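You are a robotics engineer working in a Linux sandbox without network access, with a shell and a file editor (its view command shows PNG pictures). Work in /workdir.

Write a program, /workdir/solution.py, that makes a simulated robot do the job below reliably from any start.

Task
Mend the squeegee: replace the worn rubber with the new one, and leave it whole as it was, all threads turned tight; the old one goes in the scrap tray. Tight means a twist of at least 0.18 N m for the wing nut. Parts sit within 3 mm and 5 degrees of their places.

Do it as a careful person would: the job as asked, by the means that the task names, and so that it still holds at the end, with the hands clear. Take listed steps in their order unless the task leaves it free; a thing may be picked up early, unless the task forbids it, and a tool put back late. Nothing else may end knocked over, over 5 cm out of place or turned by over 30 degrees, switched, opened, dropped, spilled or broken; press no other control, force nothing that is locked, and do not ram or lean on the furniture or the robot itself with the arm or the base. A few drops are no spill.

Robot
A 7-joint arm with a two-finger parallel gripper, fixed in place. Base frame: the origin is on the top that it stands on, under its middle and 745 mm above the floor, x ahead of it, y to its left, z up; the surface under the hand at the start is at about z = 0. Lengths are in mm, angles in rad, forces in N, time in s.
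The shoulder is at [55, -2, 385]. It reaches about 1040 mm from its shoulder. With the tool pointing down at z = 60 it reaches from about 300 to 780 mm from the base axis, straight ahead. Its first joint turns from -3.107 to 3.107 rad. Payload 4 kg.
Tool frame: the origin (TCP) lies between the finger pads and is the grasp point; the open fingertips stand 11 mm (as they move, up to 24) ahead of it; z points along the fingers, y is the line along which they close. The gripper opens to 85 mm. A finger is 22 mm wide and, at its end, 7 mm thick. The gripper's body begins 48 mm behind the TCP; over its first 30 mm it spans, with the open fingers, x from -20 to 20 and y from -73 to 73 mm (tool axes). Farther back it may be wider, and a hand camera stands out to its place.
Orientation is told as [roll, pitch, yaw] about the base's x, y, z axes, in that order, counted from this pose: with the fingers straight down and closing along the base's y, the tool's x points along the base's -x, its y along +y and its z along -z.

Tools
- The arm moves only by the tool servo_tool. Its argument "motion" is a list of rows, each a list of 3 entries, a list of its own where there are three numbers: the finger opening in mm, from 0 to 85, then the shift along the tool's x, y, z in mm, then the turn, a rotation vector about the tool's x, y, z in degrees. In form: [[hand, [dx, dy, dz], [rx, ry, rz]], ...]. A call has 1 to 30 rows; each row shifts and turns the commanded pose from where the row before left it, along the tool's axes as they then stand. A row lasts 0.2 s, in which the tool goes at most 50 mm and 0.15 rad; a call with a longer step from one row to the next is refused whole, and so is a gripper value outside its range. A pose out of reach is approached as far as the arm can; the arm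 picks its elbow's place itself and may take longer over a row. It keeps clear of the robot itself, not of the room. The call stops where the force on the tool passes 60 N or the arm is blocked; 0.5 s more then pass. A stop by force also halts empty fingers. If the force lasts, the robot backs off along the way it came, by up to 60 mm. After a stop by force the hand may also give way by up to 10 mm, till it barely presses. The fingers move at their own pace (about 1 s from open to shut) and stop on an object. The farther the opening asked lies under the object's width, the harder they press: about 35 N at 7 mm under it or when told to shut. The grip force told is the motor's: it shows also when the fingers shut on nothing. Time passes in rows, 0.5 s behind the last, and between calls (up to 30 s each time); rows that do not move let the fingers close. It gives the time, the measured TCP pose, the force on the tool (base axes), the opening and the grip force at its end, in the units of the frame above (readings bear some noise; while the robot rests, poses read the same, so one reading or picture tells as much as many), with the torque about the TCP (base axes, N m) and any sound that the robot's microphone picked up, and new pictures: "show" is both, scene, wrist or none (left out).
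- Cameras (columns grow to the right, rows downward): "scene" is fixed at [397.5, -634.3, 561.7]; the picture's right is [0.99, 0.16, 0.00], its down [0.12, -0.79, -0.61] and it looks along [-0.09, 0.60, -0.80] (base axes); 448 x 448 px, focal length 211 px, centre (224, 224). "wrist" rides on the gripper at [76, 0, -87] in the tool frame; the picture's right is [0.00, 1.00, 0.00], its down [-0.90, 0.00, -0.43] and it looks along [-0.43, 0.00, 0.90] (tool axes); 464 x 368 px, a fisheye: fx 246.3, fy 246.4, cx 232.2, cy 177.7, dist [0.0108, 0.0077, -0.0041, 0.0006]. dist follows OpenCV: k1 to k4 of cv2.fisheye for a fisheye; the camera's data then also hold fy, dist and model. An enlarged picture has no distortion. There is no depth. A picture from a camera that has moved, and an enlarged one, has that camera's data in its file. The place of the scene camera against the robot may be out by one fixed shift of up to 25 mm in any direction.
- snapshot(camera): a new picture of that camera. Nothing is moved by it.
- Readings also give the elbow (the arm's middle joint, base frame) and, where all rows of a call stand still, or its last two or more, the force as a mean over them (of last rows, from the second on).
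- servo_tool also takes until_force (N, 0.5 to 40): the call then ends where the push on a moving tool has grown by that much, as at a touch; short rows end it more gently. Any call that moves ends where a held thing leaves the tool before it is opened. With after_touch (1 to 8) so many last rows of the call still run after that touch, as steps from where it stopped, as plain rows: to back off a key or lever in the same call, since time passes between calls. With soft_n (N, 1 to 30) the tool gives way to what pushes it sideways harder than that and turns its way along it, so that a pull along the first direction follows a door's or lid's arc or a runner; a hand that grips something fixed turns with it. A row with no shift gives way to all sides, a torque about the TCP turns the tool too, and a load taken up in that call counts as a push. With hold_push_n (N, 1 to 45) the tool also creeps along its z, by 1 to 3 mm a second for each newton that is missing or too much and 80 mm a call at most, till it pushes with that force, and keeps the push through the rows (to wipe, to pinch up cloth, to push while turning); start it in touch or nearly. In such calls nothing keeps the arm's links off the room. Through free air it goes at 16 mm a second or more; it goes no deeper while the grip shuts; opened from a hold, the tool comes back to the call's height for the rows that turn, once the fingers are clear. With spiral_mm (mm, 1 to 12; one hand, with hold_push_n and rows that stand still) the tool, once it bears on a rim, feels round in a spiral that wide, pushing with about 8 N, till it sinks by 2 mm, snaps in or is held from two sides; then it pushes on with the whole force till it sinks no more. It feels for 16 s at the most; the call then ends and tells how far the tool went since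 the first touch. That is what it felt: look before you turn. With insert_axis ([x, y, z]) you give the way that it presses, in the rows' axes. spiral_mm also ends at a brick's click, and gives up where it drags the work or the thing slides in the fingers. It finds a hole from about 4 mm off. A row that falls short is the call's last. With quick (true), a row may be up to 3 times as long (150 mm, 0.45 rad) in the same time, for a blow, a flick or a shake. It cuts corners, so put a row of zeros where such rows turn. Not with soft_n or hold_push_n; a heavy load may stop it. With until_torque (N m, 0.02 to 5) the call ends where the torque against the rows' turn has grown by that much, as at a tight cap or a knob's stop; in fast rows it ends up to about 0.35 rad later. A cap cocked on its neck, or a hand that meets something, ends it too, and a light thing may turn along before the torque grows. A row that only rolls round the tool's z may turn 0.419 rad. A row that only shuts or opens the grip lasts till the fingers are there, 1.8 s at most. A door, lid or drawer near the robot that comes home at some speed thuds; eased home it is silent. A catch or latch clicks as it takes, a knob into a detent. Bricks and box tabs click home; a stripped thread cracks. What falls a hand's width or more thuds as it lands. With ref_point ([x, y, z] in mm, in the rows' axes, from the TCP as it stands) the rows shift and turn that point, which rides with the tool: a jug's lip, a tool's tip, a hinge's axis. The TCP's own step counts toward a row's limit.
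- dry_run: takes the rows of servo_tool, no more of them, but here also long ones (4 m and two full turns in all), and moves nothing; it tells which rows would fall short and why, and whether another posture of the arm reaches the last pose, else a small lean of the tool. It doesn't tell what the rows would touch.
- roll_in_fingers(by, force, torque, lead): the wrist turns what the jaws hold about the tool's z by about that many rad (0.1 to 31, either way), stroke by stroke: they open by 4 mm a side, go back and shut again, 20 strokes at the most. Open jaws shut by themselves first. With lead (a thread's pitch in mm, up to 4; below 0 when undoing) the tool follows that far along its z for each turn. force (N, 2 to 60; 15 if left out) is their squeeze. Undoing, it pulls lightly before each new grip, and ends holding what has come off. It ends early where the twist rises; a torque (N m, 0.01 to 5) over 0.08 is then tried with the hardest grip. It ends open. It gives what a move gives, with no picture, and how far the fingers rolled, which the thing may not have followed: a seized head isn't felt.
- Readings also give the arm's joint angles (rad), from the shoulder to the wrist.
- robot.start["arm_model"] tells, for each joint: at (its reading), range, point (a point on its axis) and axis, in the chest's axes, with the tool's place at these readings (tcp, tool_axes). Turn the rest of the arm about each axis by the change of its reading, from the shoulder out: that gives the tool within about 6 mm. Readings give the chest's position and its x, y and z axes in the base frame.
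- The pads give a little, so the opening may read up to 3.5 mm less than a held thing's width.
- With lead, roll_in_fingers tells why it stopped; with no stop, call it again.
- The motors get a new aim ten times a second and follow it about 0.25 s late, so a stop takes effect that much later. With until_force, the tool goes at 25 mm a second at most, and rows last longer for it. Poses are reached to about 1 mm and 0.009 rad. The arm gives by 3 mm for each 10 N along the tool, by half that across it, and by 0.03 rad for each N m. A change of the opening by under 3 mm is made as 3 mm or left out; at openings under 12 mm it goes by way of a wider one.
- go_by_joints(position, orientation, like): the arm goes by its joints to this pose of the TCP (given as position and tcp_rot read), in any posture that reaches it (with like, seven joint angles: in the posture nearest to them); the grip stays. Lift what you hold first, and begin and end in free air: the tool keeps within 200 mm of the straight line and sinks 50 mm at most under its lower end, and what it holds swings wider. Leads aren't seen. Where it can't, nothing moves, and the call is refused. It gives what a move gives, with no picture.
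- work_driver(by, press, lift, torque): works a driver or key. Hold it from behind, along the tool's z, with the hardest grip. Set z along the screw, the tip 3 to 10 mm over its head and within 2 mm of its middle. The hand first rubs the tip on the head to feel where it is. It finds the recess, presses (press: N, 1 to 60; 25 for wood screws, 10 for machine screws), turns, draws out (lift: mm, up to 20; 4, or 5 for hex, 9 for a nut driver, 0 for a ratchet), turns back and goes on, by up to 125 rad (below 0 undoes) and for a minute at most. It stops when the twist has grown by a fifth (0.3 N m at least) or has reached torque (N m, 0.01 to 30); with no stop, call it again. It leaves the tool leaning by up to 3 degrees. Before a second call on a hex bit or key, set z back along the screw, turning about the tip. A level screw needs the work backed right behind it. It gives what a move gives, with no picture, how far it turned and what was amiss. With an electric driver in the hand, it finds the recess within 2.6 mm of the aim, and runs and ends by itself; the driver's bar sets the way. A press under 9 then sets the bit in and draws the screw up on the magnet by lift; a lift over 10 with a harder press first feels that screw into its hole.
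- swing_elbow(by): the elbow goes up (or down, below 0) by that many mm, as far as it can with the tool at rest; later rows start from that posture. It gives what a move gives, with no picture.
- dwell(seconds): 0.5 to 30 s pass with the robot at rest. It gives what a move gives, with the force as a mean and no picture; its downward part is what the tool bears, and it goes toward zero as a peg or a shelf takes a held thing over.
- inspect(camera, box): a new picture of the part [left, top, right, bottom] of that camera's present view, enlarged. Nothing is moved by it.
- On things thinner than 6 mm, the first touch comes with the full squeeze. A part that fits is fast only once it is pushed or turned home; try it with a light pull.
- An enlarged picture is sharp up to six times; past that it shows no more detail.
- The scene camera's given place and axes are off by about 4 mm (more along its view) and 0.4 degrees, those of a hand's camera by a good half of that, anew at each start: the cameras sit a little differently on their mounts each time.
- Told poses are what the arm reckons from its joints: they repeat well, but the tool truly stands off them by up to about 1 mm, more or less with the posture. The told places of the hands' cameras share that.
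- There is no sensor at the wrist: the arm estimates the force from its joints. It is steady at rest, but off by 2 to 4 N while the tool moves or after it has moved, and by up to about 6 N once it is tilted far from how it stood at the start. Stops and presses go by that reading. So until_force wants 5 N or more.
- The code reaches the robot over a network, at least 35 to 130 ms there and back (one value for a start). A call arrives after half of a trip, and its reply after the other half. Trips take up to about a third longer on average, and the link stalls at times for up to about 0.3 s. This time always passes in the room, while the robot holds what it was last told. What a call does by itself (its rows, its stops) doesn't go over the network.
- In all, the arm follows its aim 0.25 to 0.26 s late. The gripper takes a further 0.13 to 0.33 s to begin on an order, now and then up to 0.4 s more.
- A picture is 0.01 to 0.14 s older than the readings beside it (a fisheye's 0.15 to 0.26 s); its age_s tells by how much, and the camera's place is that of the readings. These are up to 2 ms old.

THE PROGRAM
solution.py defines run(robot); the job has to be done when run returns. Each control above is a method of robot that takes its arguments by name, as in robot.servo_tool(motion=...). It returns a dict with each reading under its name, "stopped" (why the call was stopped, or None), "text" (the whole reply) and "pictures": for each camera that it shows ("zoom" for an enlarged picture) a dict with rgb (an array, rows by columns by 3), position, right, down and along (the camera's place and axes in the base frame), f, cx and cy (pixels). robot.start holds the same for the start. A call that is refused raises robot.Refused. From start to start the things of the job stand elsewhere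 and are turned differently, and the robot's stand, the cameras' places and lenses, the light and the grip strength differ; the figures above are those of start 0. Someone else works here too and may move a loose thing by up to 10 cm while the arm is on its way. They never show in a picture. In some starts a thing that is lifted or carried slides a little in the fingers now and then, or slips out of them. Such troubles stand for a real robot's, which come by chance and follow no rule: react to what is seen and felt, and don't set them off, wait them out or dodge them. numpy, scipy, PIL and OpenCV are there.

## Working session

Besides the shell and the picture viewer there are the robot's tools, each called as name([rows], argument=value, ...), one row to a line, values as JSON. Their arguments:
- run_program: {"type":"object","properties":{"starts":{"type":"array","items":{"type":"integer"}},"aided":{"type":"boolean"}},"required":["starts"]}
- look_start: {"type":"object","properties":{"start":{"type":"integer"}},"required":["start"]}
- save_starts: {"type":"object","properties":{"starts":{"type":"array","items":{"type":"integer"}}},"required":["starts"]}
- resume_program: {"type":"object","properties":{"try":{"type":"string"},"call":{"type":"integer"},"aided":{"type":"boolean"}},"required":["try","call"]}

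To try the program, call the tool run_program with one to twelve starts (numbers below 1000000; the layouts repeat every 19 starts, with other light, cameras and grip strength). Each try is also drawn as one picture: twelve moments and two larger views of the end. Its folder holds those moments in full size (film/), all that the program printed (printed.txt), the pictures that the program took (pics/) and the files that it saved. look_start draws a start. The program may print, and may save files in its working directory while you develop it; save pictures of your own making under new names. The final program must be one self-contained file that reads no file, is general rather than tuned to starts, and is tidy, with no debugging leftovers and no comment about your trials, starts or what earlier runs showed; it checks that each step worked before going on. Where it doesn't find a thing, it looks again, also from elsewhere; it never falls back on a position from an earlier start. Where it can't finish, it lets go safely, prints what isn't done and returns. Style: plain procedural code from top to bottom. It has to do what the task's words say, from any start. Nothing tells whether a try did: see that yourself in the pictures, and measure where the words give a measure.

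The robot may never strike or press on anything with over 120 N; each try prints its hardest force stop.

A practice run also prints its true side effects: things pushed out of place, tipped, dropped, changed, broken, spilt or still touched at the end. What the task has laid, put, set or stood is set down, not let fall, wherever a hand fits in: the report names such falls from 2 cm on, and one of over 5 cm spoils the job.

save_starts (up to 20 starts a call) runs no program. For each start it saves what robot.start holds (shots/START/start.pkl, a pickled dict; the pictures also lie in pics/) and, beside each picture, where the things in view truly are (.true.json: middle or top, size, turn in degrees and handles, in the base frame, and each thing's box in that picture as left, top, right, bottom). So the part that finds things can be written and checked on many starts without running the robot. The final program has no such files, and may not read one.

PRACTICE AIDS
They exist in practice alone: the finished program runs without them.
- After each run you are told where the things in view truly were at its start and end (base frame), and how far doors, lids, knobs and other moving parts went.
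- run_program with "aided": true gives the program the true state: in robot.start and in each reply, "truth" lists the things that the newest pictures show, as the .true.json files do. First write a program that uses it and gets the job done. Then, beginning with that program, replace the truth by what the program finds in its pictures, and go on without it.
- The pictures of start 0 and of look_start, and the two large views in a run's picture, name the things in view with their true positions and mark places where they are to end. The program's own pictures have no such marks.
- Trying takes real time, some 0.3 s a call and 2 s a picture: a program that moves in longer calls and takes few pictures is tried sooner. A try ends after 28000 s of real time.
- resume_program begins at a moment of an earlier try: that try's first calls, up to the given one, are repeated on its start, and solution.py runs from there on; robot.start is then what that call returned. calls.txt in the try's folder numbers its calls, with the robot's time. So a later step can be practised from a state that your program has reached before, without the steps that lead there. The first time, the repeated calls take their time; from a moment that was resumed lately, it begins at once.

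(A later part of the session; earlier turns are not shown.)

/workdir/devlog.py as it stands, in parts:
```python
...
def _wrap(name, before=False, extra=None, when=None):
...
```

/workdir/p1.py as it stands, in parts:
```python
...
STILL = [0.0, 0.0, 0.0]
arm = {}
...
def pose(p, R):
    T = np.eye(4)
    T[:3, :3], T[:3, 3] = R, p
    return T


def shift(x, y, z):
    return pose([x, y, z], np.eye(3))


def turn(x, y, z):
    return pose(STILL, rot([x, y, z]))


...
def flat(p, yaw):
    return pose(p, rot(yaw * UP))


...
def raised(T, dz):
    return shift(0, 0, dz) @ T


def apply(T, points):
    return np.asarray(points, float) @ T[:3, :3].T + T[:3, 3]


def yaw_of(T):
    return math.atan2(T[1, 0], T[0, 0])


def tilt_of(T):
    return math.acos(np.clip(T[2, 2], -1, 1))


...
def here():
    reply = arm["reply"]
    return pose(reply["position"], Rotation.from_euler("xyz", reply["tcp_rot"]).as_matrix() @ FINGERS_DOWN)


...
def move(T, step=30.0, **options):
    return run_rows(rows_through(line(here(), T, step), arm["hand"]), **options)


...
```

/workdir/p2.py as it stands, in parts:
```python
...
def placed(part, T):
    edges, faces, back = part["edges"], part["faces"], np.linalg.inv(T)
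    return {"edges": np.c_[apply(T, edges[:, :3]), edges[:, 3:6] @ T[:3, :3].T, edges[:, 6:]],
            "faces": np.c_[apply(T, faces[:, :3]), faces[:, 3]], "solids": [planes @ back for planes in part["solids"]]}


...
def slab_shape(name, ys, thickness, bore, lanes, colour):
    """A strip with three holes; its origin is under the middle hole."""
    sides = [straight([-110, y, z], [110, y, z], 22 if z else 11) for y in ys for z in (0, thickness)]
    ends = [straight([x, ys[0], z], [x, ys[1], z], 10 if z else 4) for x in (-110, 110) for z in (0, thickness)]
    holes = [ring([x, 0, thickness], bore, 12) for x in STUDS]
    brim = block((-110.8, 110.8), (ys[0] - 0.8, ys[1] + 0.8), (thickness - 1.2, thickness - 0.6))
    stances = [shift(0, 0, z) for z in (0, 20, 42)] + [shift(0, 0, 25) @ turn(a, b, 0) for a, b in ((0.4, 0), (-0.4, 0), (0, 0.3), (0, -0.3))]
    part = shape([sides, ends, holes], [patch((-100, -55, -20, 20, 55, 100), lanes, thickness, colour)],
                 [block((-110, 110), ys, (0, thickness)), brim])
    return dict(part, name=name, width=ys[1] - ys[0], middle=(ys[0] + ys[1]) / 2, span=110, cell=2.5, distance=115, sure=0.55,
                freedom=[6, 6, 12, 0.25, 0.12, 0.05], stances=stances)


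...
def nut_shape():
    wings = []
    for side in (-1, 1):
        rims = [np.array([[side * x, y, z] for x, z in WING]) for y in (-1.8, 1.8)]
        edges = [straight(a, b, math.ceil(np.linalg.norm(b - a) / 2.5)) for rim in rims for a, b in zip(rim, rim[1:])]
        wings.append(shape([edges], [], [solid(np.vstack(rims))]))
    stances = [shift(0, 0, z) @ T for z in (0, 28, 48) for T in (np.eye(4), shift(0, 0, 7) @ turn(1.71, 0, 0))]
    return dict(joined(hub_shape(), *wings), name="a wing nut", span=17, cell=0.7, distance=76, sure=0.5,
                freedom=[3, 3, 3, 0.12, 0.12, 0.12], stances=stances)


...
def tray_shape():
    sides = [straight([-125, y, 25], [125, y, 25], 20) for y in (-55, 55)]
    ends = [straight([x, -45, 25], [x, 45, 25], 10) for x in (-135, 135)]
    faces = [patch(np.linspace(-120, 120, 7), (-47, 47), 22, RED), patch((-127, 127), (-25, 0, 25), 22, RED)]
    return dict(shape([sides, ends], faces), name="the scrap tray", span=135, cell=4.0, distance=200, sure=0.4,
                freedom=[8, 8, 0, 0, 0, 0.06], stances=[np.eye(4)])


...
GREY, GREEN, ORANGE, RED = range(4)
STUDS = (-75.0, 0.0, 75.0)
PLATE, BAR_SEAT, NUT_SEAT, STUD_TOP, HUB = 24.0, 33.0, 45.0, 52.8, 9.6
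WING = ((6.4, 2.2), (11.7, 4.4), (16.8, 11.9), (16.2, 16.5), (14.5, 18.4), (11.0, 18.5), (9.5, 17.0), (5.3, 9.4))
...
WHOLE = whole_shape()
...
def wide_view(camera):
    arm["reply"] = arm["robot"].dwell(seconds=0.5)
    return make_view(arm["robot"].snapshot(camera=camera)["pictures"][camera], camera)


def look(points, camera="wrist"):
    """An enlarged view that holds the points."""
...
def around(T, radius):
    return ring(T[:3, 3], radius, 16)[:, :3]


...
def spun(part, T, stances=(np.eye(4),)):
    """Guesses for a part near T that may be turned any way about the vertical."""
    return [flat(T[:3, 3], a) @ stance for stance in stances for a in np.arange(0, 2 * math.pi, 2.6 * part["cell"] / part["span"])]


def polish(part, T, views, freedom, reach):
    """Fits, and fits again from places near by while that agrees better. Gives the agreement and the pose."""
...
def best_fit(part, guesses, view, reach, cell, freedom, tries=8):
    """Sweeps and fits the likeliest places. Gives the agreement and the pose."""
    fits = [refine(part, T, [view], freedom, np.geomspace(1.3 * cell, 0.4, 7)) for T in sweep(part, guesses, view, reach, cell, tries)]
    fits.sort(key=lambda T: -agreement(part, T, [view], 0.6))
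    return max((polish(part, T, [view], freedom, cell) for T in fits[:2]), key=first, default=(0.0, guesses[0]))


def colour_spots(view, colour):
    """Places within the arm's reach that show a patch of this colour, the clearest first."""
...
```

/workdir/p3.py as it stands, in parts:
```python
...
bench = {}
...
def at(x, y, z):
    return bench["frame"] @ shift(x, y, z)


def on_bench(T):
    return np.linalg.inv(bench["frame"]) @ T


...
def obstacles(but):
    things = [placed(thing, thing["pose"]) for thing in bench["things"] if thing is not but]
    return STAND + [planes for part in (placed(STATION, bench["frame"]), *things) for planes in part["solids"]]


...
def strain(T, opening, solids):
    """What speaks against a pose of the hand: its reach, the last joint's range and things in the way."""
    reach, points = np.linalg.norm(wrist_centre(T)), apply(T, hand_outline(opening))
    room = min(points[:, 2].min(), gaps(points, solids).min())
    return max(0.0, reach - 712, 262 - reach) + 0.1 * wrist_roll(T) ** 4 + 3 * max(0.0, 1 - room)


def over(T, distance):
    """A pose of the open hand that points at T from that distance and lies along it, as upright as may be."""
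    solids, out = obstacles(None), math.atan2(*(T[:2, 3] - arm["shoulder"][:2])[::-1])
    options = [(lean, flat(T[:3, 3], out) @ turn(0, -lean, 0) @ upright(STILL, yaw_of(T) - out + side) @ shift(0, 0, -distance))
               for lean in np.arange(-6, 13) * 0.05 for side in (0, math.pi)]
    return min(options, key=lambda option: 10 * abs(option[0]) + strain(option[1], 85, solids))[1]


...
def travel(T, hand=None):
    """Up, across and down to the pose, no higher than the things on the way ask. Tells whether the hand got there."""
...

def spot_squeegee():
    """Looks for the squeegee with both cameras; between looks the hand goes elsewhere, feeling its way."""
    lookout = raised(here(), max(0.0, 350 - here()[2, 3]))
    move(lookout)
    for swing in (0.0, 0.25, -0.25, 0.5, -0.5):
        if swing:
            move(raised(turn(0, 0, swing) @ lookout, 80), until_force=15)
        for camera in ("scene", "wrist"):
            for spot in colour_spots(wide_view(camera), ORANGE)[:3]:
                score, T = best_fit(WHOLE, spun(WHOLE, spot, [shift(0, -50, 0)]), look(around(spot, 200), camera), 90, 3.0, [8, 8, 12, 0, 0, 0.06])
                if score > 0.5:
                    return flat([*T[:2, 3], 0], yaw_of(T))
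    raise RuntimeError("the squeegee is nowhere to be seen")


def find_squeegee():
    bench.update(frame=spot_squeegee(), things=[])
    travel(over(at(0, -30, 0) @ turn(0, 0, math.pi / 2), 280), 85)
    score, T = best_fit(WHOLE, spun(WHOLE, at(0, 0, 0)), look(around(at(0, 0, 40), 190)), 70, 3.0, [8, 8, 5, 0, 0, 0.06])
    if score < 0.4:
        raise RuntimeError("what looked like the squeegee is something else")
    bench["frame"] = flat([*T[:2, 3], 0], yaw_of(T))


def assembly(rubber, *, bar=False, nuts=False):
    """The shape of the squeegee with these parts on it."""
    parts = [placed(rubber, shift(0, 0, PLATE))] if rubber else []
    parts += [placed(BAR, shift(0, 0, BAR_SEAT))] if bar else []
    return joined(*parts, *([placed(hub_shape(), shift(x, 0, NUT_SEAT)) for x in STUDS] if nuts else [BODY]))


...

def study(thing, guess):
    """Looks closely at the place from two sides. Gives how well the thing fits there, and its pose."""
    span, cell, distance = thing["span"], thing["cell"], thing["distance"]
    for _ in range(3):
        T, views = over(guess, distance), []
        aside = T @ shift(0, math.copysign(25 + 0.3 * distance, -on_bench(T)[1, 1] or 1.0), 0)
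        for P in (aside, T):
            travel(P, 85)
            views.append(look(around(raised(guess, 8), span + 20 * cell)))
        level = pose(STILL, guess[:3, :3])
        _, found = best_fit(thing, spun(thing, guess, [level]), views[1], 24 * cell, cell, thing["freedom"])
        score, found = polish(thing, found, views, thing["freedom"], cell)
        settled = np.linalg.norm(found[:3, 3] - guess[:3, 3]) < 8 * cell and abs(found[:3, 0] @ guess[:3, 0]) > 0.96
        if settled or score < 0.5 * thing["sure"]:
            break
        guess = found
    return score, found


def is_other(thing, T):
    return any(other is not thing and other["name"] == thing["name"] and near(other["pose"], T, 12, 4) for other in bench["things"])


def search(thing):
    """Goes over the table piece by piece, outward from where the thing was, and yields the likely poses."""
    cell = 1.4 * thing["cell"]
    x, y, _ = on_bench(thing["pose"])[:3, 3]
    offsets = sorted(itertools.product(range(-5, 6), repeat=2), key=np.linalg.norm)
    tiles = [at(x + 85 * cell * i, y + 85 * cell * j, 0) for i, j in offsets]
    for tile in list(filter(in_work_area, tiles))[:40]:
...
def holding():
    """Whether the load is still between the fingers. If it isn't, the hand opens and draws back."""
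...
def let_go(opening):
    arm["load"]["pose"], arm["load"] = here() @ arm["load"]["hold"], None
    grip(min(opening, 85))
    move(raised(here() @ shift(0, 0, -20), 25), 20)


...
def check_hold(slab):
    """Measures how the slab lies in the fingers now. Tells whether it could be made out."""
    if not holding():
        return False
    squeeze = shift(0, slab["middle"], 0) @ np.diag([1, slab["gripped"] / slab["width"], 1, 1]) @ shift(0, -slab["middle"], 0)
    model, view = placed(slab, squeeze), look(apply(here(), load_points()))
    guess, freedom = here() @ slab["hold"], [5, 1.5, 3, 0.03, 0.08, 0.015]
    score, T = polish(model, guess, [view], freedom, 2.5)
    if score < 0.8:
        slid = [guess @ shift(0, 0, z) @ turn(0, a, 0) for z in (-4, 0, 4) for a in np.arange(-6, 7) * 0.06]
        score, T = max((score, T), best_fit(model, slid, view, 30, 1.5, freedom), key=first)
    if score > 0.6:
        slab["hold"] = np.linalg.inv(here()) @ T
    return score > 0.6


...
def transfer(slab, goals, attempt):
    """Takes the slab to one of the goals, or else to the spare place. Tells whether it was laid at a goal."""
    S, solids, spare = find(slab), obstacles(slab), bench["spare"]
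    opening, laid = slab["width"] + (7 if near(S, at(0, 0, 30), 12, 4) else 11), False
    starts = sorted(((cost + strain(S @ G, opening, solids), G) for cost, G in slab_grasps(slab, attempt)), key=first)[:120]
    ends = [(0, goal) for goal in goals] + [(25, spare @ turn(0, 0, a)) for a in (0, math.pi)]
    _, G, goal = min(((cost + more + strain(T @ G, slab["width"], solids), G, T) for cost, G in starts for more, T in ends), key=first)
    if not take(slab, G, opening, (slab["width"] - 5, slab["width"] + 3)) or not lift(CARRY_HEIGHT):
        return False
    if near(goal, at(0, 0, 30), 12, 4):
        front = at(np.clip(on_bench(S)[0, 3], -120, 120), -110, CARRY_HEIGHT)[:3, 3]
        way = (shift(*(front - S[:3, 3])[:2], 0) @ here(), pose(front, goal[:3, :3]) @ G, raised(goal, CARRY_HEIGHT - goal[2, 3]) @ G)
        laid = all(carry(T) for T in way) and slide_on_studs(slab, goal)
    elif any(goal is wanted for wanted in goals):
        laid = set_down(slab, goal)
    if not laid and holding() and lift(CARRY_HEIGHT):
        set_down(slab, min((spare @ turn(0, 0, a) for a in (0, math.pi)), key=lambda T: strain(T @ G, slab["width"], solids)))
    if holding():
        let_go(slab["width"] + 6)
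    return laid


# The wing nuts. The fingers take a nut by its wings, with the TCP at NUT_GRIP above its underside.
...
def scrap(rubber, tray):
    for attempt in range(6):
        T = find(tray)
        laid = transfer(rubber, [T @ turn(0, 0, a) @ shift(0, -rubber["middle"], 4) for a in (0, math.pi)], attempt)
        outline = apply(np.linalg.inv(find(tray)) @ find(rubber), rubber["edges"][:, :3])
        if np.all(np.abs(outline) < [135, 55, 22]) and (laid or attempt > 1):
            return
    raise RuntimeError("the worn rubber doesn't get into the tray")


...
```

```bash
cd /workdir && cat devlog.py mk.sh trial.py dev.py show.py
```

```text
import pickle as _pickle, os as _os, traceback as _tb, time as _time
class _Logged:
    def __init__(self, robot):
        self._r = robot; self.start = robot.start; self.Refused = robot.Refused; self.log = [('start', {}, robot.start)]
    def __getattr__(self, name):
        f = getattr(self._r, name)
        def call(**kw):
            r = f(**kw)
            self.log.append((name, kw, r))
            if name == 'servo_tool':
                odd = [l for l in r['text'].split('\n') if ('sound' in l or 'heard' in l or 'reach' in l or 'short' in l) and not l.startswith('stopped')]
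                if r['stopped'] or odd: note('   STOP', (r['stopped'] or '')[:90], odd, _short(r))
            return r
        return call
_LOG, _ROBOT, _FITS, _DEPTH = [], [], [], [0]
_START = int(_os.getcwd().split('start')[-1]) if 'start' in _os.getcwd() else -1
def _short(r):
    return 'p %s F %s Tz %s w %s j %s' % (r['position'], r['contact_force'], r['wrist_torque'][2], r['grip_width'], np.round(r['joint angles'], 1).tolist())
def _fmt(x):
    if isinstance(x, np.ndarray) and x.shape == (4, 4):
        T = on_bench(x) if 'frame' in bench else x
        return '<%.1f %.1f %.1f y%.1f t%.1f>' % (*T[:3, 3], math.degrees(yaw_of(T)), math.degrees(tilt_of(T)))
    if isinstance(x, dict): return x.get('name', 'model' if 'edges' in x else 'view')
    if isinstance(x, (tuple, list)): return '(' + ' '.join(_fmt(y) for y in x[:6]) + ')'
    if isinstance(x, (np.ndarray, float)): return str(np.round(x, 2).tolist())
    return str(x)[:150]
def note(*a):
    _LOG.append('%d %.0f ' % (len(_ROBOT[0].log) - 1, arm.get('reply', {}).get('clock', 0)) + ' ' * _DEPTH[0] + ' '.join(_fmt(x) for x in a))
    with open('notes.txt', 'a') as f: f.write(_LOG[-1] + '\n')
_NAMES = {'the clamp bar': 'clamp bar', 'the new rubber': 'new rubber', 'the worn rubber': 'worn rubber', 'a wing nut': 'wing nut', 'the scrap tray': 'scrap tray'}
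def _true(thing, T):
    tr = next((r['truth'] for n, _, r in _ROBOT[0].log[::-1] if r.get('truth')), None)
    c = [x for x in tr or [] if x['name'] == _NAMES[thing['name']]]
    if not c: return ''
    mid = apply(T, (thing['edges'][:, :3].max(0) * [1, 1, 1] + thing['edges'][:, :3].min(0) * [1, 1, 0]) / 2)
    n = min(c, key=lambda x: np.linalg.norm(x['centre'] - mid))
    return 'err %s yaw %.0f tilt %s' % (np.round(mid - n['centre'], 1).tolist(), (math.degrees(yaw_of(T)) - n['yaw'] + 90) % 180 - 90, n.get('tilt'))
def _wrap(name, before=False, extra=None, when=None):
    f = globals()[name]
    def g(*a, **k):
        if before: note('>', name, *a)
        _DEPTH[0] += 1
        try: out = f(*a, **k)
        finally: _DEPTH[0] -= 1
        if when is None or when(a, out): note(name, *([] if before else a[:1]), '=', out, *([extra(a, out)] if extra else []))
        return out
    globals()[name] = g
_make_view = make_view
def make_view(picture, camera):
    v = _make_view(picture, camera); v['call'] = len(_ROBOT[0].log) - 1; return v
_polish = polish
def polish(part, T, views, freedom, reach):
    out = _polish(part, T, views, freedom, reach)
    _FITS.append(dict(part=part.get('name') or {k: part[k] for k in ('edges', 'faces', 'solids')}, guess=T, q=out[0], T=out[1], calls=[v['call'] for v in views], error=eyes['wrist']['error'], frame=bench.get('frame')))
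    return out
_st = lambda a, o: _short(arm['reply'])
_wrap('best_fit', when=lambda a, o: 'name' not in a[0])
_wrap('study', extra=lambda a, o: _true(a[0], o[1]))
_wrap('calibrate', extra=lambda a, o: (untwist(eyes['wrist']['error']) * [1, 1, 1, 57, 57, 57], bench['frame'][:2, 3], math.degrees(yaw_of(bench['frame']))))
_wrap('measure_squeegee', extra=lambda a, o: (_FITS[-1]['q'], bench['frame'][:2, 3], math.degrees(yaw_of(bench['frame']))))
_wrap('travel', when=lambda a, o: not o, extra=_st)
_wrap('check_hold', extra=lambda a, o: (_FITS[-1]['q'], untwist(np.linalg.inv(_FITS[-1]['guess']) @ _FITS[-1]['T']) * [1, 1, 1, 57, 57, 57], _true(a[0], here() @ a[0]['hold'])))
_wrap('take', extra=lambda a, o: (a[1][:3, 3], 'lean', math.pi - tilt_of(a[1]), 'roll', present_roll(), _short(arm['reply'])))
_wrap('sight_stud', extra=lambda a, o: ('in hand', untwist(np.linalg.inv(here() @ a[0]['hold']) @ o[1])[:2], _true(a[0], o[1])))
_wrap('stroke', extra=_st)
for _n in ('lower', 'screw_down'): _wrap(_n, extra=_st)
for _n in ('bare_place', 'slide_on_studs', 'set_down', 'set_on_stud', 'unscrew', 'pick_up_nut', 'spot_squeegee'): _wrap(_n)
for _n in ('transfer', 'park_nut', 'fit_nut', 'stand_nut', 'discover'): _wrap(_n, before=True)
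_holding = holding
def holding():
    had = arm['load']; out = _holding()
    if had and not out: note('LOST', had, had['pose'])
    return out
_search = search
def search(thing):
    note('SEARCH', thing, thing['pose'])
    for T in _search(thing):
        note('candidate', T); yield T
if _os.path.exists('/workdir/trial.py'): exec(open('/workdir/trial.py').read())
_run = run
def run(robot):
    lr = _Logged(robot); _ROBOT[:] = [lr]
    try:
        _run(lr)
    except Exception:
        _LOG.append(_tb.format_exc()); open('notes.txt', 'a').write(_LOG[-1]); raise
    finally:
        for n, kw, r in lr.log:
            for p in r.get('pictures', {}).values(): p['rgb'] = cv2.imencode('.png', p['rgb'])[1] if p['rgb'].ndim == 3 else p['rgb']
        with open('log.pkl', 'wb') as f: _pickle.dump(lr.log, f)
        with open('fits.pkl', 'wb') as f: _pickle.dump(_FITS, f)
cat p1.py p2.py p3.py devlog.py > solution.py && python3 -m py_compile solution.py
def mend(left):
    find_squeegee()
    calibrate()
    old, bar = add_thing(OLD_RUBBER, at(0, 0, PLATE)), add_thing(BAR, at(0, 0, BAR_SEAT))
    nuts = [add_thing(dict(NUT, parking=(100 + 0.75 * x, -105)), at(x, 0, NUT_SEAT)) for x in STUDS]
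    tray, new = discover(TRAY, RED), discover(NEW_RUBBER, GREEN)
    bare_place(100, -105, 24, 24); bare_place(-90, -170, 125, 50)
    find(nuts[0]); find(bar)
import sys,os,pickle,time
exec(open('/workdir/p1.py').read()+open('/workdir/p2.py').read()+open('/workdir/p3.py').read())
from pk import picks,label
from mont import mont
np.set_printoptions(precision=2,suppress=True,linewidth=200)
_c={}
def load(d):
    if d not in _c:
        _c.clear(); _c[d]=pickle.load(open(f'/workdir/runs/{d}/log.pkl','rb'))
    return _c[d]
def dec(p): return dict(p,rgb=cv2.imdecode(p['rgb'],1)) if p['rgb'].ndim<3 else p
def setup(run):
    s=load(run)[0][2] if isinstance(run,str) else run
    class R: start=s
    begin(R); set_up_cameras({k:dec(p) for k,p in s['pictures'].items()})
def view_at(run,k):
    L=load(run); arm['reply']=[L[j][2] for j in range(k+1) if 'position' in L[j][2]][-1]
    p=dec(list(L[k][2]['pictures'].values())[-1]); v=make_view(p,L[k][1].get('camera','wrist'))
    v.update(tag=f'{run} {k}',raw=p['rgb'],tool=here(),truth=L[k][2].get('truth'),reply=arm['reply']); return v
def views(run,tags):
    out=[]
    for t,p,cur,tr in picks(run,tags):
        arm['reply']=cur; v=make_view(p,'wrist'); v.update(tag=t,raw=p['rgb'],tool=here(),truth=tr,reply=cur); out.append(v)
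    return out
def fits(run): return pickle.load(open(f'/workdir/runs/{run}/fits.pkl','rb'))
PARTS={p['name']:p for p in (BAR,NEW_RUBBER,OLD_RUBBER,NUT,TRAY)}
def trueF(run):
    b=[x for x in load(run)[0][2]['truth'] if x['name']=='clamp bar'][0]
    return flat([*b['centre'][:2],0],math.radians(b['yaw']))
def overlay(v,items,scale=2,crop=None,text=''):
    a=cv2.resize(v['raw'][...,::-1],None,fx=scale,fy=scale,interpolation=cv2.INTER_CUBIC).copy()
    for part,T in items:
        e,_=visible(part,T,v); p=e[:,:3]
        if not len(p): continue
        o,w=edge_offsets(v,e,0.35)
        for q,ww in zip((project(v,p)+0.5)*scale-0.5,w):
            cv2.circle(a,tuple(np.round(q*16).astype(int)),20,(0,int(255*ww),int(255*(1-ww))),-1,cv2.LINE_AA,4)
    if crop: a=a[crop[1]*scale:crop[3]*scale,crop[0]*scale:crop[2]*scale].copy()
    cv2.putText(a,v['tag'].replace('_start','/')+' '+text,(4,14),0,0.45,(0,255,255),1)
    return a
def six(T): return np.r_[T[:3,3],np.degrees(rotvec(T[:3,:3]))]
def calibrated(run):
    setup(run); eyes['wrist']['error'],F=pickle.load(open('/workdir/tmp/mounts.pkl','rb'))[run]; return F
def tru(v,name,near=None):
    c=[x for x in v['truth'] if x['name']==name]
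    if not c: return None
    return min(c,key=lambda x:np.linalg.norm(np.array(x['centre'])-near)) if near is not None else c[0]
R6=['006_start%d'%i for i in (0,1,3,8,9,11,13,14)]; R7=['007_start%d'%i for i in (0,1,6,9,13,14)]
"""show.py cols scale run:call[,call..] ...  -- the pictures of these calls with the fits made on them"""
exec(open('/workdir/dev.py').read())
ims=[]
for arg in sys.argv[3:]:
    run,calls=arg.split(':'); run=run.replace('/','_start'); setup(run); Fs=fits(run); L=load(run)
    for c in calls.split(','):
        k=int(c)
        while not L[k][2].get('pictures'): k-=1
        mine=[f for f in Fs if k in f['calls']]; v=view_at(run,k); best={}
        for f in mine:
            key=f['part'] if isinstance(f['part'],str) else len(f['part']['edges'])
            if key not in best or (len(f['calls']),f['q'])>(len(best[key]['calls']),best[key]['q']): best[key]=f
            eyes['wrist']['error']=f['error']
        a=overlay(v,[(PARTS[f['part']] if isinstance(f['part'],str) else f['part'],f['T']) for f in best.values()],1,text=' '.join('%.2f'%f['q'] for f in best.values()))
        b=np.zeros((464,464,3),np.uint8); b[:a.shape[0],:a.shape[1]]=a[:464,:464]; ims.append(b)
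mont(ims,'/workdir/tmp/a.png',int(sys.argv[1]),float(sys.argv[2]))
```

```bash
cd /workdir && rm trial.py && cp p3.py old/p3_v1.py && python3 - <<'EOF'
import re
p2=open('p2.py').read(); p3=open('p3.py').read()
p2=p2.replace("freedom=[6, 6, 12, 0.25, 0.12, 0.05], stances=stances)","freedom=[6, 6, 12, 0.25, 0.12, 0.05], stances=stances, levels=(0.0, TRAY_FLOOR, PLATE, BAR_SEAT))")
p2=p2.replace("freedom=[3, 3, 3, 0.12, 0.12, 0.12], stances=stances)","freedom=[3, 3, 3, 0.12, 0.12, 0.12], stances=stances, levels=(0.0, NUT_SEAT))")
p2=p2.replace("freedom=[8, 8, 0, 0, 0, 0.06], stances=[np.eye(4)])","freedom=[8, 8, 0, 0, 0, 0.06], stances=[np.eye(4)], levels=(0.0,))")
p2=p2.replace("PLATE, BAR_SEAT, NUT_SEAT, STUD_TOP, HUB = 24.0, 33.0, 45.0, 52.8, 9.6","TRAY_FLOOR, PLATE, BAR_SEAT, NUT_SEAT, STUD_TOP, HUB = 4.0, 24.0, 33.0, 45.0, 52.8, 9.6")
open('p2.py','w').write(p2)

old=p3[p3.index("def spot_squeegee():"):p3.index("def assembly(")]
new='''def spot_squeegee():
    """Looks with both cameras and yields where the squeegee seems to be; between looks the hand goes elsewhere, feeling its way."""
    lookout = raised(here(), max(0.0, 350 - here()[2, 3]))
    for swing in (0.0, 0.25, -0.25, 0.5, -0.5):
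        for camera in ("scene", "wrist"):
            move(raised(turn(0, 0, swing) @ lookout, 80 if swing else 0), **({"until_force": 15} if swing else {}))
            spots = colour_spots(wide_view(camera), ORANGE)[:3]
            fits = [best_fit(WHOLE, spun(WHOLE, spot, [shift(0, -50, 0)]), look(around(spot, 200), camera), 90, 3.0, [8, 8, 12, 0, 0, 0.06])
                    for spot in spots]
            score, T = max(fits, key=first, default=(0.0, None))
            if score > 0.42:
                yield flat([*T[:2, 3], 0], yaw_of(T))


def find_squeegee():
    for guess in spot_squeegee():
        bench.update(frame=guess, things=[])
        travel(over(at(0, -30, 0) @ turn(0, 0, math.pi / 2), 280), 85)
        score, T = best_fit(WHOLE, spun(WHOLE, guess), look(around(at(0, 0, 40), 190)), 70, 3.0, [8, 8, 5, 0, 0, 0.06])
        if score > 0.45:
            bench["frame"] = flat([*T[:2, 3], 0], yaw_of(T))
            return
    raise RuntimeError("the squeegee is nowhere to be seen")


'''
p3=p3.replace(old,new)

old=p3[p3.index("def study("):p3.index("def is_other(")]
new='''def study(thing, guess):
    """Looks closely at the place from two sides. Gives how well the thing fits there, and its pose."""
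    span, cell, distance, solids = thing["span"], thing["cell"], thing["distance"], obstacles(None)
    for _ in range(3):
        T, views = over(guess, distance), []
        sides = [T @ shift(0, side * (25 + 0.3 * distance), 0) for side in (-1, 1)]
        for P in (min(sides, key=lambda P: strain(P, 85, solids) + 0.02 * on_bench(P)[1, 3]), T):
            travel(P, 85)
            views.append(look(around(raised(guess, 8), span + 20 * cell)))
        level = pose(STILL, guess[:3, :3])
        _, found = best_fit(thing, spun(thing, guess, [level]), views[1], 24 * cell, cell, thing["freedom"])
        score, found = at_rest(thing, *polish(thing, found, views, thing["freedom"], cell), views)
        settled = np.linalg.norm(found[:3, 3] - guess[:3, 3]) < 8 * cell and abs(found[:3, 0] @ guess[:3, 0]) > 0.96
        if settled or score < 0.5 * thing["sure"]:
            break
        guess = found
    return score, found


def at_rest(thing, score, T, views):
    """A thing that seems about level, at a height where it can rest, is taken to rest there unless that fits worse."""
    level = min(thing["levels"], key=lambda z: abs(z - T[2, 3]))
    if tilt_of(T) > 0.25 or abs(level - T[2, 3]) > 4 * thing["cell"]:
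        return score, T
    resting = polish(thing, flat([*T[:2, 3], level], yaw_of(T)), views, np.multiply(thing["freedom"], [1, 1, 0, 0, 0, 1]), thing["cell"])
    return resting if resting[0] > score - 0.07 else (score, T)


'''
p3=p3.replace(old,new)
p3=p3.replace("shift(0, -rubber[\"middle\"], 4)","shift(0, -rubber[\"middle\"], TRAY_FLOOR)")
p3=p3.replace('''        if holding():
            move(raised(here(), -120), 4, until_force=7)
            let_go(arm["load"]["gripped"] + 12)
''','''        if holding():
            move(raised(here(), -here()[2, 3]), 5, until_force=7)
        if holding():
            let_go(arm["load"]["gripped"] + 12)
''')
p3=p3.replace('''        score, T = max((score, T), best_fit(model, slid, view, 30, 1.5, freedom), key=first)''','''        score, T = max((score, T), best_fit(model, slid, wide_view("wrist"), 100, 2.0, freedom), key=first)''')
open('p3.py','w').write(p3)
d=open('devlog.py').read()
d=d.replace(", 'spot_squeegee'): _wrap(_n)","): _wrap(_n)")
open('devlog.py','w').write(d)
EOF
sh mk.sh && grep -n "def look" -A12 p2.py | head -20; cat runs/008_start4/notes.txt | cut -c1-260
```

```text
170:def look(points, camera="wrist"):
171-    """An enlarged view that holds the points."""
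172-    arm["reply"] = arm["robot"].dwell(seconds=0.5)
173-    wide = eyes[camera]["wide"]
174-    pixels = project(dict(wide, told=here() @ eyes[camera]["in tool"]) if camera == "wrist" else wide, points)
175-    size = np.array(wide["rgb"].shape[1::-1])
176-    low = np.clip(pixels.min(0) - 4, 0, size - 40)
177-    high = np.clip(pixels.max(0) + 4, low + 40, size)
178-    reply = arm["robot"].inspect(camera=camera, box=[int(edge) for edge in (*low, *high)])
179-    return make_view(reply["pictures"]["zoom"], camera)
180-
181-
182-def around(T, radius):
5 4  best_fit model = (0.57 <444.8 201.2 -7.4 y-0.3 t0.0>)
5 4 spot_squeegee = <444.8 201.2 0.0 y-0.3 t0.0>
8 9 best_fit model = (0.91 <17.3 15.3 -0.3 y0.6 t0.0>)
11 14  best_fit model = (0.77 <-1.7 2.8 -0.7 y0.0 t0.3>)
14 20  best_fit model = (0.72 <0.2 0.2 -0.9 y-0.0 t0.5>)
17 25  best_fit model = (0.75 <-2.0 -1.7 -0.9 y0.0 t0.3>)
20 30  best_fit model = (0.77 <-4.0 0.8 -1.1 y-0.0 t0.4>)
20 30 calibrate = None ([-1.79, 0.22, -1.11, 0.11, -0.05, 0.01] [460.29, 216.93] 0.2)
20 30 > discover the scrap tray 3
29 46  study the scrap tray = (0.8 <321.0 2.4 -0.0 y-0.1 t0.0>) err [1.3, 5.4, -0.5] yaw 0 tilt 0
29 46 discover = the scrap tray
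29 46 > discover the new rubber 1
33 52       STOP  (out of reach, approached as far as the arm can: row 17 (row 17: joint 4 at its end (1 is at the shoulder); short by 25.0 mm and 0.0 rad)) p [218.0, 157.6, 140.1] F [-1.3, 0.5, 0.1] Tz 0.15 w 85.2 j [-0.1, 1.2, -1.5, 2.5, 1.4, 1.2, -2.4]
34 62       STOP  (out of reach, approached as far as the arm can: row 1 (row 1: joint 4 at its end (1 is at the shoulder); short by 18.0 mm and 0.017 rad)) p [219.0, 159.0, 132.2] F [-1.9, 0.1, 0.5] Tz 0.01 w 85.2 j [-0.0, 1.2, -1.5, 2.5, 1.4, 1.2, -2.4]
34 63   travel <-244.5 -59.6 115.0 y-0.2 t180.0> = False p [219.0, 159.0, 132.2] F [-1.9, 0.1, 0.5] Tz 0.01 w 85.2 j [-0.0, 1.2, -1.5, 2.5, 1.4, 1.2, -2.4]
45 74  study the new rubber = (0.91 <-257.3 23.2 13.4 y80.1 t17.0>) err [-0.4, 1.3, 0.4] yaw 0 tilt 17
45 74 discover = the new rubber
48 79 bare_place 100 = <99.0 -105.0 0.0 y-0.0 t0.0>
51 82 bare_place -90 = <-90.0 -171.0 0.0 y-0.0 t0.0>
57 89 study a wing nut = (0.82 <-74.9 0.3 45.3 y179.9 t0.8>) err [0.5, 2.0, 0.5] yaw 0 tilt 0
63 96 study the clamp bar = (0.72 <-0.2 0.9 34.1 y-180.0 t5.4>) err [0.1, 2.3, 1.0] yaw 0 tilt 0
```

```bash
cd /workdir && python3 - <<'EOF'
p3=open('p3.py').read()
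old=p3[p3.index("    model, view = placed(slab, squeeze)"):p3.index("    if score > 0.6:\n        slab[\"hold\"]")]
new='''    model, guess, freedom = placed(slab, squeeze), here() @ slab["hold"], [5, 1.5, 3, 0.03, 0.08, 0.015]
    score, T = polish(model, guess, [look(apply(guess, slab["edges"][:, :3]))], freedom, 2.5)
    if score < 0.8:
        slid = [guess @ shift(0, 0, z) @ turn(0, a, 0) for z in (-4, 0, 4) for a in np.arange(-6, 7) * 0.06]
        _, guess = best_fit(model, slid, wide_view("wrist"), 100, 2.0, freedom)
        score, T = max((score, T), polish(model, guess, [look(apply(guess, slab["edges"][:, :3]))], freedom, 2.5), key=first)
'''
p3=p3.replace(old,new)
open('p3.py','w').write(p3)
EOF
sh mk.sh
```

```text
(no output)
```

run_program(starts=[0,1,2,4,8,10], aided=true)

```text
start 0: the program ran to its end; ended at 1942 s after 1462 calls; force stops 0; side effects: sq handle was pushed out of place; picture: runs/009_start0/film.png
truly, at the start (base frame, mm): new rubber middle [48.0, -285.0, 14.0], turned -118.0 degrees; clamp bar middle [360.0, -235.0, 39.0], turned 0.0 degrees; wing nut middle [285.0, -235.0, 54.0], turned 0.0 degrees; wing nut middle [360.0, -235.0, 54.0], turned 0.0 degrees; wing nut middle [435.0, -235.0, 54.0], turned 0.0 degrees; worn rubber middle [360.0, -246.0, 29.0], turned 0.0 degrees; scrap top [680.0, -235.0, 4.0], turned 0.0 degrees; wooden rest middle [-1.0, -192.0, 8.0], turned 7.0 degrees; squeegee handle middle [360.0, -200.0, 34.0], turned 0.0 degrees
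truly, at the end (base frame, mm): new rubber middle [48.0, -285.0, 14.0], turned -118.0 degrees; clamp bar middle [525.0, -416.0, 26.0], turned 96.0 degrees; wing nut middle [520.0, -340.0, 46.0], turned -151.0 degrees; worn rubber middle [533.0, -415.0, 13.0], turned 96.0 degrees; scrap top [680.0, -235.0, 4.0], turned 0.0 degrees; scrap tray middle [680.0, -235.0, 13.0], turned 0.0 degrees; squeegee handle middle [489.0, -419.0, 29.0], turned 97.0 degrees
Stopped, because a wing nut can't be found. Not done: take off the wing nuts, take off the clamp bar, put the worn rubber in the tray, fit the new rubber, fit the clamp bar, tighten the first nut, tighten the second nut, tighten the third nut, check the squeegee.

start 1: the program ran to its end; ended at 1957 s after 1572 calls; force stops 1, the hardest at 65 N; side effects: sq handle was pushed out of place; picture: runs/009_start1/film.png
truly, at the start (base frame, mm): new rubber middle [179.0, 306.0, 21.0], turned 1.0 degrees; clamp bar middle [460.0, 215.0, 39.0], turned 0.0 degrees; wing nut middle [385.0, 215.0, 54.0], turned 0.0 degrees; wing nut middle [460.0, 215.0, 54.0], turned 0.0 degrees; wing nut middle [535.0, 215.0, 54.0], turned 0.0 degrees; worn rubber middle [460.0, 204.0, 29.0], turned 0.0 degrees; scrap top [780.0, 215.0, 4.0], turned 0.0 degrees; squeegee handle middle [460.0, 250.0, 34.0], turned 0.0 degrees; scrap tray middle [780.0, 215.0, 13.0], turned 0.0 degrees
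truly, at the end (base frame, mm): new rubber middle [179.0, 306.0, 21.0], turned 1.0 degrees; clamp bar middle [573.0, 124.0, 37.0], turned 71.0 degrees; wing nut middle [598.0, 193.0, 61.0], turned 71.0 degrees; worn rubber middle [583.0, 122.0, 26.0], turned 71.0 degrees; scrap top [780.0, 215.0, 4.0], turned 0.0 degrees; scrap tray middle [780.0, 215.0, 13.0], turned 0.0 degrees; leaflet middle [543.0, 459.0, 133.0], turned -2.0 degrees; squeegee handle middle [539.0, 137.0, 33.0], turned 71.0 degrees
Stopped, because a wing nut can't be found. Not done: take off the wing nuts, take off the clamp bar, put the worn rubber in the tray, fit the new rubber, fit the clamp bar, tighten the first nut, tighten the second nut, tighten the third nut, check the squeegee.

start 2: the program ran to its end; ended at 2941 s after 1865 calls; force stops 0; side effects: none; picture: runs/009_start2/film.png
truly, at the start (base frame, mm): new rubber middle [200.0, 301.0, 14.0], turned 91.0 degrees; clamp bar middle [360.0, 215.0, 39.0], turned 0.0 degrees; wing nut middle [285.0, 215.0, 54.0], turned 0.0 degrees; wing nut middle [360.0, 215.0, 54.0], turned 0.0 degrees; wing nut middle [435.0, 215.0, 54.0], turned 0.0 degrees; worn rubber middle [360.0, 204.0, 29.0], turned 0.0 degrees; scrap top [680.0, 215.0, 4.0], turned 0.0 degrees; leaflet middle [481.0, 485.0, 133.0], turned 6.0 degrees; squeegee handle middle [360.0, 250.0, 34.0], turned 0.0 degrees
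truly, at the end (base frame, mm): new rubber middle [361.0, 205.0, 28.0], turned -180.0 degrees; clamp bar middle [361.0, 216.0, 39.0], turned 0.0 degrees; wing nut middle [286.0, 215.0, 54.0], turned 156.0 degrees; wing nut middle [361.0, 216.0, 60.0], turned 139.0 degrees; worn rubber middle [680.0, 217.0, 9.0], turned 1.0 degrees; scrap top [680.0, 215.0, 4.0], turned 0.0 degrees; wooden rest middle [40.0, 194.0, 8.0], turned 0.0 degrees; squeegee handle middle [361.0, 251.0, 34.0], turned 0.0 degrees; leaflet middle [481.0, 485.0, 133.0], turned 6.0 degrees
Stopped, because a wing nut can't be found. Not done: tighten the second nut, tighten the third nut, check the squeegee.

start 4: the program ran to its end; ended at 1678 s after 931 calls; force stops 0; side effects: none; picture: runs/009_start4/film.png
truly, at the start (base frame, mm): new rubber middle [215.0, 236.0, 14.0], turned 80.0 degrees; clamp bar middle [460.0, 215.0, 39.0], turned 0.0 degrees; wing nut middle [385.0, 215.0, 54.0], turned 0.0 degrees; wing nut middle [460.0, 215.0, 54.0], turned 0.0 degrees; wing nut middle [535.0, 215.0, 54.0], turned 0.0 degrees; worn rubber middle [460.0, 204.0, 29.0], turned 0.0 degrees; scrap top [780.0, 215.0, 4.0], turned 0.0 degrees; squeegee handle middle [460.0, 250.0, 34.0], turned 0.0 degrees; wooden rest middle [90.0, 182.0, 8.0], turned -6.0 degrees; leaflet middle [451.0, 559.0, 133.0], turned 2.0 degrees
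truly, at the end (base frame, mm): new rubber middle [461.0, 205.0, 29.0], turned 0.0 degrees; clamp bar middle [461.0, 215.0, 39.0], turned 0.0 degrees; wing nut middle [385.0, 215.0, 60.0], turned 4.0 degrees; wing nut middle [501.0, 44.0, 9.0], turned 91.0 degrees; wing nut middle [617.0, 110.0, 9.0], turned 120.0 degrees; worn rubber middle [781.0, 219.0, 9.0], turned 0.0 degrees; scrap top [780.0, 215.0, 4.0], turned 0.0 degrees; squeegee handle middle [460.0, 251.0, 34.0], turned 0.0 degrees; scrap tray middle [780.0, 215.0, 13.0], turned 0.0 degrees
Stopped, because a wing nut doesn't come tight. Not done: tighten the first nut, tighten the second nut, tighten the third nut, check the squeegee.

start 8: the program ran to its end; ended at 551 s after 348 calls; force stops 1, the hardest at 67 N; side effects: sq handle was pushed out of place; picture: runs/009_start8/film.png
truly, at the start (base frame, mm): new rubber middle [828.0, 259.0, 21.0], turned -160.0 degrees; clamp bar middle [490.0, 235.0, 39.0], turned 180.0 degrees; wing nut middle [565.0, 235.0, 54.0], turned 180.0 degrees; wing nut middle [490.0, 235.0, 54.0], turned 180.0 degrees; wing nut middle [415.0, 235.0, 54.0], turned 180.0 degrees; worn rubber middle [490.0, 246.0, 29.0], turned 180.0 degrees; scrap top [170.0, 235.0, 4.0], turned 180.0 degrees; leaflet middle [538.0, -99.0, 133.0], turned -176.0 degrees; squeegee handle middle [490.0, 199.0, 34.0], turned 180.0 degrees
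truly, at the end (base frame, mm): new rubber middle [828.0, 259.0, 21.0], turned -160.0 degrees; clamp bar middle [479.0, 340.0, 23.0], turned 180.0 degrees; wing nut middle [554.0, 340.0, 44.0], turned 62.0 degrees; wing nut middle [479.0, 340.0, 39.0], turned -47.0 degrees; wing nut middle [404.0, 340.0, 38.0], turned 180.0 degrees; worn rubber middle [479.0, 351.0, 13.0], turned 180.0 degrees; scrap top [170.0, 235.0, 4.0], turned 180.0 degrees; squeegee handle middle [479.0, 304.0, 18.0], turned 180.0 degrees; scrap tray middle [170.0, 235.0, 13.0], turned 180.0 degrees; wooden rest middle [828.0, 259.0, 8.0], turned -160.0 degrees; leaflet middle [538.0, -99.0, 133.0], turned -176.0 degrees
Stopped, because a wing nut can't be set aside. Not done: take off the wing nuts, take off the clamp bar, put the worn rubber in the tray, fit the new rubber, fit the clamp bar, tighten the first nut, tighten the second nut, tighten the third nut, check the squeegee.

start 10: the program ran to its end; ended at 2153 s after 1051 calls; force stops 0; side effects: none; picture: runs/009_start10/film.png
truly, at the start (base frame, mm): new rubber middle [152.0, 268.0, 16.0], turned 163.0 degrees; clamp bar middle [460.0, 215.0, 39.0], turned 0.0 degrees; wing nut middle [385.0, 215.0, 54.0], turned 0.0 degrees; wing nut middle [460.0, 215.0, 54.0], turned 0.0 degrees; wing nut middle [535.0, 215.0, 54.0], turned 0.0 degrees; worn rubber middle [460.0, 204.0, 29.0], turned 0.0 degrees; scrap top [780.0, 215.0, 4.0], turned 0.0 degrees; squeegee handle middle [460.0, 250.0, 34.0], turned 0.0 degrees; leaflet middle [562.0, 505.0, 133.0], turned 4.0 degrees; wooden rest middle [132.0, 319.0, 8.0], turned -20.0 degrees
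truly, at the end (base frame, mm): new rubber middle [460.0, 205.0, 28.0], turned 0.0 degrees; clamp bar middle [461.0, 216.0, 39.0], turned 0.0 degrees; wing nut middle [385.0, 215.0, 54.0], turned -29.0 degrees; wing nut middle [460.0, 215.0, 54.0], turned 138.0 degrees; wing nut middle [535.0, 215.0, 54.0], turned -50.0 degrees; worn rubber middle [781.0, 219.0, 9.0], turned 0.0 degrees; scrap top [780.0, 216.0, 4.0], turned 0.0 degrees; squeegee handle middle [460.0, 251.0, 34.0], turned 0.0 degrees; leaflet middle [562.0, 505.0, 133.0], turned 4.0 degrees; scrap tray middle [780.0, 216.0, 13.0], turned 0.0 degrees; wooden rest middle [132.0, 319.0, 8.0], turned -20.0 degrees
The squeegee is mended.
```

```bash
cd /workdir; sed -n 8,70p runs/009_start8/notes.txt | cut -c1-230
```

```text
25 39  best_fit model = (0.78 <3.5 1.2 0.4 y-0.0 t0.5>)
25 39 calibrate = None ([-1.19, -0.75, 0.1, 0.02, -0.12, -0.04] [489.95, 235.18] -179.93)
25 39 > discover the scrap tray 3
34 56  study the scrap tray = (0.6 <321.4 2.0 -0.0 y179.7 t0.0>) err [-1.4, -2.2, -0.5] yaw -0 tilt 0
34 56 discover = the scrap tray
34 56 > discover the new rubber 1
49 76  study the new rubber = (0.94 <-341.6 -12.9 17.0 y20.3 t1.6>) err [-0.3, -0.1, 0.1] yaw 0 tilt 0
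49 76 discover = the new rubber
49 76 > park_nut a wing nut
55 82  study a wing nut = (0.77 <-74.9 0.1 45.0 y-0.0 t0.0>) err [-0.1, 0.2, 0.2] yaw 0 tilt 0
58 88  bare_place 43.75 = <45.0 -105.0 0.0 y0.0 t0.0>
64 95  study a wing nut = (0.74 <-74.9 0.3 45.0 y-179.9 t0.0>) err [-0.2, -0.0, 0.2] yaw 0 tilt 0
68 102   take a wing nut = True ([0.0, 0.0, 36.0] lean 0.0 roll -0.43 p [564.6, 234.9, 81.0] F [-2.7, -0.4, 1.4] Tz 0.07 w 3.6 j [0.5, 1.0, 0.2, 1.4, -0.2, 0.7, -0.3])
69 104   stroke [564.81, 234.99, 81.32] = None p [565.0, 234.8, 81.3] F [-0.5, 0.1, -1.4] Tz -0.07 w 3.6 j [0.3, 1.0, -0.3, 1.4, 0.4, 0.8, 1.3]
71 114   stroke [564.81, 234.99, 81.82] = None p [564.6, 234.8, 81.9] F [-1.5, 0.3, -0.8] Tz -0.1 w 3.6 j [0.2, 1.0, -0.3, 1.4, 0.4, 0.8, 1.3]
73 122   stroke [564.81, 234.99, 82.32] = None p [564.6, 234.9, 82.0] F [-0.4, -0.5, -1.7] Tz -0.07 w 3.6 j [0.3, 1.0, -0.3, 1.4, 0.4, 0.8, 1.3]
75 131   stroke [564.81, 234.99, 82.82] = None p [564.8, 235.0, 82.9] F [-0.2, 0.6, -0.9] Tz -0.04 w 3.6 j [0.3, 1.0, -0.3, 1.4, 0.4, 0.8, 1.3]
77 140   stroke [564.81, 234.99, 83.32] = None p [564.7, 234.9, 83.3] F [-1.6, 0.0, -0.3] Tz -0.19 w 3.6 j [0.3, 1.0, -0.3, 1.4, 0.4, 0.8, 1.3]
79 148   stroke [564.81, 234.99, 83.82] = None p [564.8, 235.0, 84.2] F [0.2, -0.7, 0.0] Tz -0.19 w 3.6 j [0.3, 1.0, -0.3, 1.4, 0.4, 0.8, 1.3]
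81 157   stroke [564.81, 234.99, 84.32] = None p [565.1, 234.8, 83.9] F [-0.2, -2.1, -1.0] Tz -0.19 w 3.6 j [0.3, 1.0, -0.3, 1.4, 0.4, 0.8, 1.3]
83 166   stroke [564.81, 234.99, 84.82] = None p [565.0, 234.8, 84.4] F [0.3, -2.9, -1.7] Tz -0.16 w 3.6 j [0.3, 1.0, -0.3, 1.4, 0.4, 0.8, 1.3]
85 175   stroke [564.81, 234.99, 85.32] = None p [565.2, 234.4, 85.7] F [0.1, -2.7, -0.8] Tz -0.12 w 3.6 j [0.3, 1.0, -0.3, 1.4, 0.4, 0.8, 1.3]
87 184   stroke [564.81, 234.99, 85.83] = None p [565.3, 233.8, 86.6] F [-0.2, -4.0, -0.4] Tz -0.19 w 3.6 j [0.3, 1.0, -0.3, 1.4, 0.4, 0.8, 1.3]
89 193   stroke [564.81, 234.99, 86.32] = None p [565.9, 232.8, 85.4] F [-0.2, -5.7, -1.0] Tz -0.06 w 3.6 j [0.2, 1.0, -0.3, 1.4, 0.4, 0.8, 1.3]
91 203   stroke [564.81, 234.99, 86.83] = None p [568.3, 230.9, 88.8] F [2.8, -8.2, 2.3] Tz -0.07 w 3.6 j [0.3, 1.0, -0.3, 1.4, 0.4, 0.8, 1.3]
92 210   stroke [564.81, 234.99, 86.83] = no grip p [558.9, 244.0, 85.6] F [-1.9, 1.9, -0.3] Tz 0.17 w 0.0 j [0.8, 1.1, 0.8, 1.5, -0.9, 1.0, -1.0]
94 213  unscrew a wing nut = False
106 228  study a wing nut = (0.84 <-75.6 -0.0 51.1 y32.9 t0.4>) err [-0.4, 0.3, 0.4] yaw 0 tilt 0
109 233  bare_place 43.75 = <45.0 -105.0 0.0 y0.0 t0.0>
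115 239  study a wing nut = (0.83 <-75.9 0.0 51.4 y-147.0 t0.3>) err [-0.2, 0.3, 0.7] yaw 0 tilt 0
119 246   take a wing nut = True ([0.0, 0.0, 36.0] lean 0.0 roll 0.14 p [565.8, 235.1, 86.9] F [-1.0, -0.2, -2.0] Tz 0.02 w 3.6 j [0.7, 1.0, 0.4, 1.5, -0.5, 0.8, 0.5])
122 249   sight_stud a wing nut = (0.63 <-76.1 -1.5 67.3 y32.7 t0.3> 0.2 <-75.6 0.1 45.0 y0.0 t0.0>) (in hand [-0.55, -0.52] err [0.0, 0.7, 0.5] yaw -0 tilt 5)
123 249      STOP stopped in row 4: the force on the tool changed by as much as was asked; the commanded pos () p [565.4, 235.1, 98.9] F [-1.6, 1.0, -4.6] Tz 0.04 w 3.6 j [0.7, 1.0, 0.4, 1.4, -0.5, 0.8, 0.5]
124 252   stroke [565.8, 235.26, 87.67] = None p [565.3, 234.9, 99.7] F [-2.7, 0.7, -3.6] Tz -0.3 w 3.6 j [0.4, 0.9, -0.0, 1.4, 0.0, 0.8, 1.6]
125 258   stroke [565.8, 235.26, 87.67] = no grip p [565.8, 235.8, 87.6] F [-1.8, -0.6, -0.7] Tz -0.03 w 13.6 j [1.0, 1.2, 1.1, 1.5, -1.1, 1.1, -0.8]
127 261  unscrew a wing nut = False
139 280  study a wing nut = (0.81 <-76.5 0.2 63.3 y-65.3 t3.4>) err [-0.1, -0.0, 0.5] yaw -0 tilt 4
142 288  bare_place 43.75 = <45.0 -105.0 0.0 y0.0 t0.0>
148 294  study a wing nut = (0.82 <-76.4 -0.4 63.9 y-65.0 t3.7>) err [-0.3, 0.7, 1.1] yaw 0 tilt 4
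152 305   take a wing nut = True ([0.0, 0.0, 36.0] lean 0.0 roll -1.57 p [565.8, 236.1, 99.1] F [-4.4, -1.1, -0.9] Tz -0.06 w 3.6 j [1.0, 1.2, 1.1, 1.5, -1.1, 1.2, -0.8])
155 307   sight_stud a wing nut = (0.58 <-76.6 0.9 79.9 y-65.0 t0.3> 0.15 <-74.7 0.9 45.0 y0.0 t0.0>) (in hand [-1.56, 0.54] err [-0.4, -0.6, 1.1] yaw 0 tilt 8)
159 312   sight_stud a wing nut = (0.53 <-76.5 0.6 79.2 y-65.0 t0.4> 0.15 <-74.8 0.8 45.0 y0.0 t0.0>) (in hand [-1.41, 0.12] err [-0.5, -0.4, 0.4] yaw 0 tilt 8)
162 316  unscrew a wing nut = False
168 325  study a wing nut = (0.84 <-77.3 -1.5 62.8 y-64.9 t4.0>) err [-0.4, -0.1, 0.1] yaw 0 tilt 4
171 329  bare_place 43.75 = <45.0 -105.0 0.0 y0.0 t0.0>
177 338  study a wing nut = (0.83 <-77.5 -1.4 63.4 y-65.2 t3.5>) err [-0.1, -0.4, 0.6] yaw -0 tilt 4
181 349   take a wing nut = True ([0.0, 0.0, 36.0] lean 0.0 roll 1.56 p [567.1, 236.5, 99.3] F [-2.7, -0.2, -0.1] Tz -0.12 w 3.6 j [0.7, 1.0, 0.5, 1.4, -0.5, 0.8, 1.9])
184 351   sight_stud a wing nut = (0.58 <-77.9 -2.2 78.7 y114.5 t0.3> 0.17 <-76.2 1.1 45.0 y0.0 t0.0>) (in hand [-0.97, 0.43] err [-0.2, 0.6, 0.9] yaw -0 tilt 8)
188 355   sight_stud a wing nut = (0.57 <-76.8 -2.2 79.4 y114.4 t0.3> 0.17 <-75.1 0.9 45.0 y0.0 t0.0>) (in hand [-0.79, 0.4] err [-0.3, 0.5, 0.6] yaw 1 tilt 8)
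191 360  unscrew a wing nut = False
197 364  study a wing nut = (0.83 <-77.9 -1.7 63.2 y114.5 t3.8>) err [0.3, 0.1, 0.4] yaw 1 tilt 4
200 368  bare_place 43.75 = <45.0 -105.0 0.0 y0.0 t0.0>
206 374  study a wing nut = (0.78 <-77.9 -1.9 63.7 y114.4 t3.7>) err [0.3, 0.2, 0.9] yaw 1 tilt 4
210 381   take a wing nut = True ([0.0, 0.0, 36.0] lean 0.0 roll 1.57 p [567.3, 237.0, 99.0] F [-2.0, -1.5, -0.9] Tz -0.07 w 3.6 j [0.7, 1.0, 0.5, 1.4, -0.5, 0.8, 1.9])
213 383   sight_stud a wing nut = (0.56 <-77.6 -2.6 77.8 y114.6 t0.3> 0.17 <-75.5 0.4 45.0 y0.0 t0.0>) (in hand [-0.56, 0.44] err [-0.4, 0.8, 1.0] yaw -0 tilt 8)
217 389   LOST a wing nut <-77.8 -2.9 33.0 y114.6 t0.0>
217 389  unscrew a wing nut = False
235 413  study a wing nut = (0.3 <-83.9 14.1 34.1 y-68.2 t9.0>) err [0.4, -16.7, -28.7] yaw -2 tilt 4
235 413  SEARCH a wing nut <-77.8 -2.9 33.0 y114.6 t0.0>
238 416  candidate <-83.7 3.2 51.1 y-64.4 t6.9>
250 435  study a wing nut = (0.82 <-82.7 -2.7 62.8 y114.5 t4.0>) err [-0.0, 0.1, 0.0] yaw 1 tilt 4
253 439  bare_place 43.75 = <45.0 -105.0 0.0 y0.0 t0.0>
259 444  study a wing nut = (0.84 <-82.7 -2.8 63.1 y-65.5 t4.2>) err [-0.0, 0.1, 0.3] yaw 1 tilt 4
```

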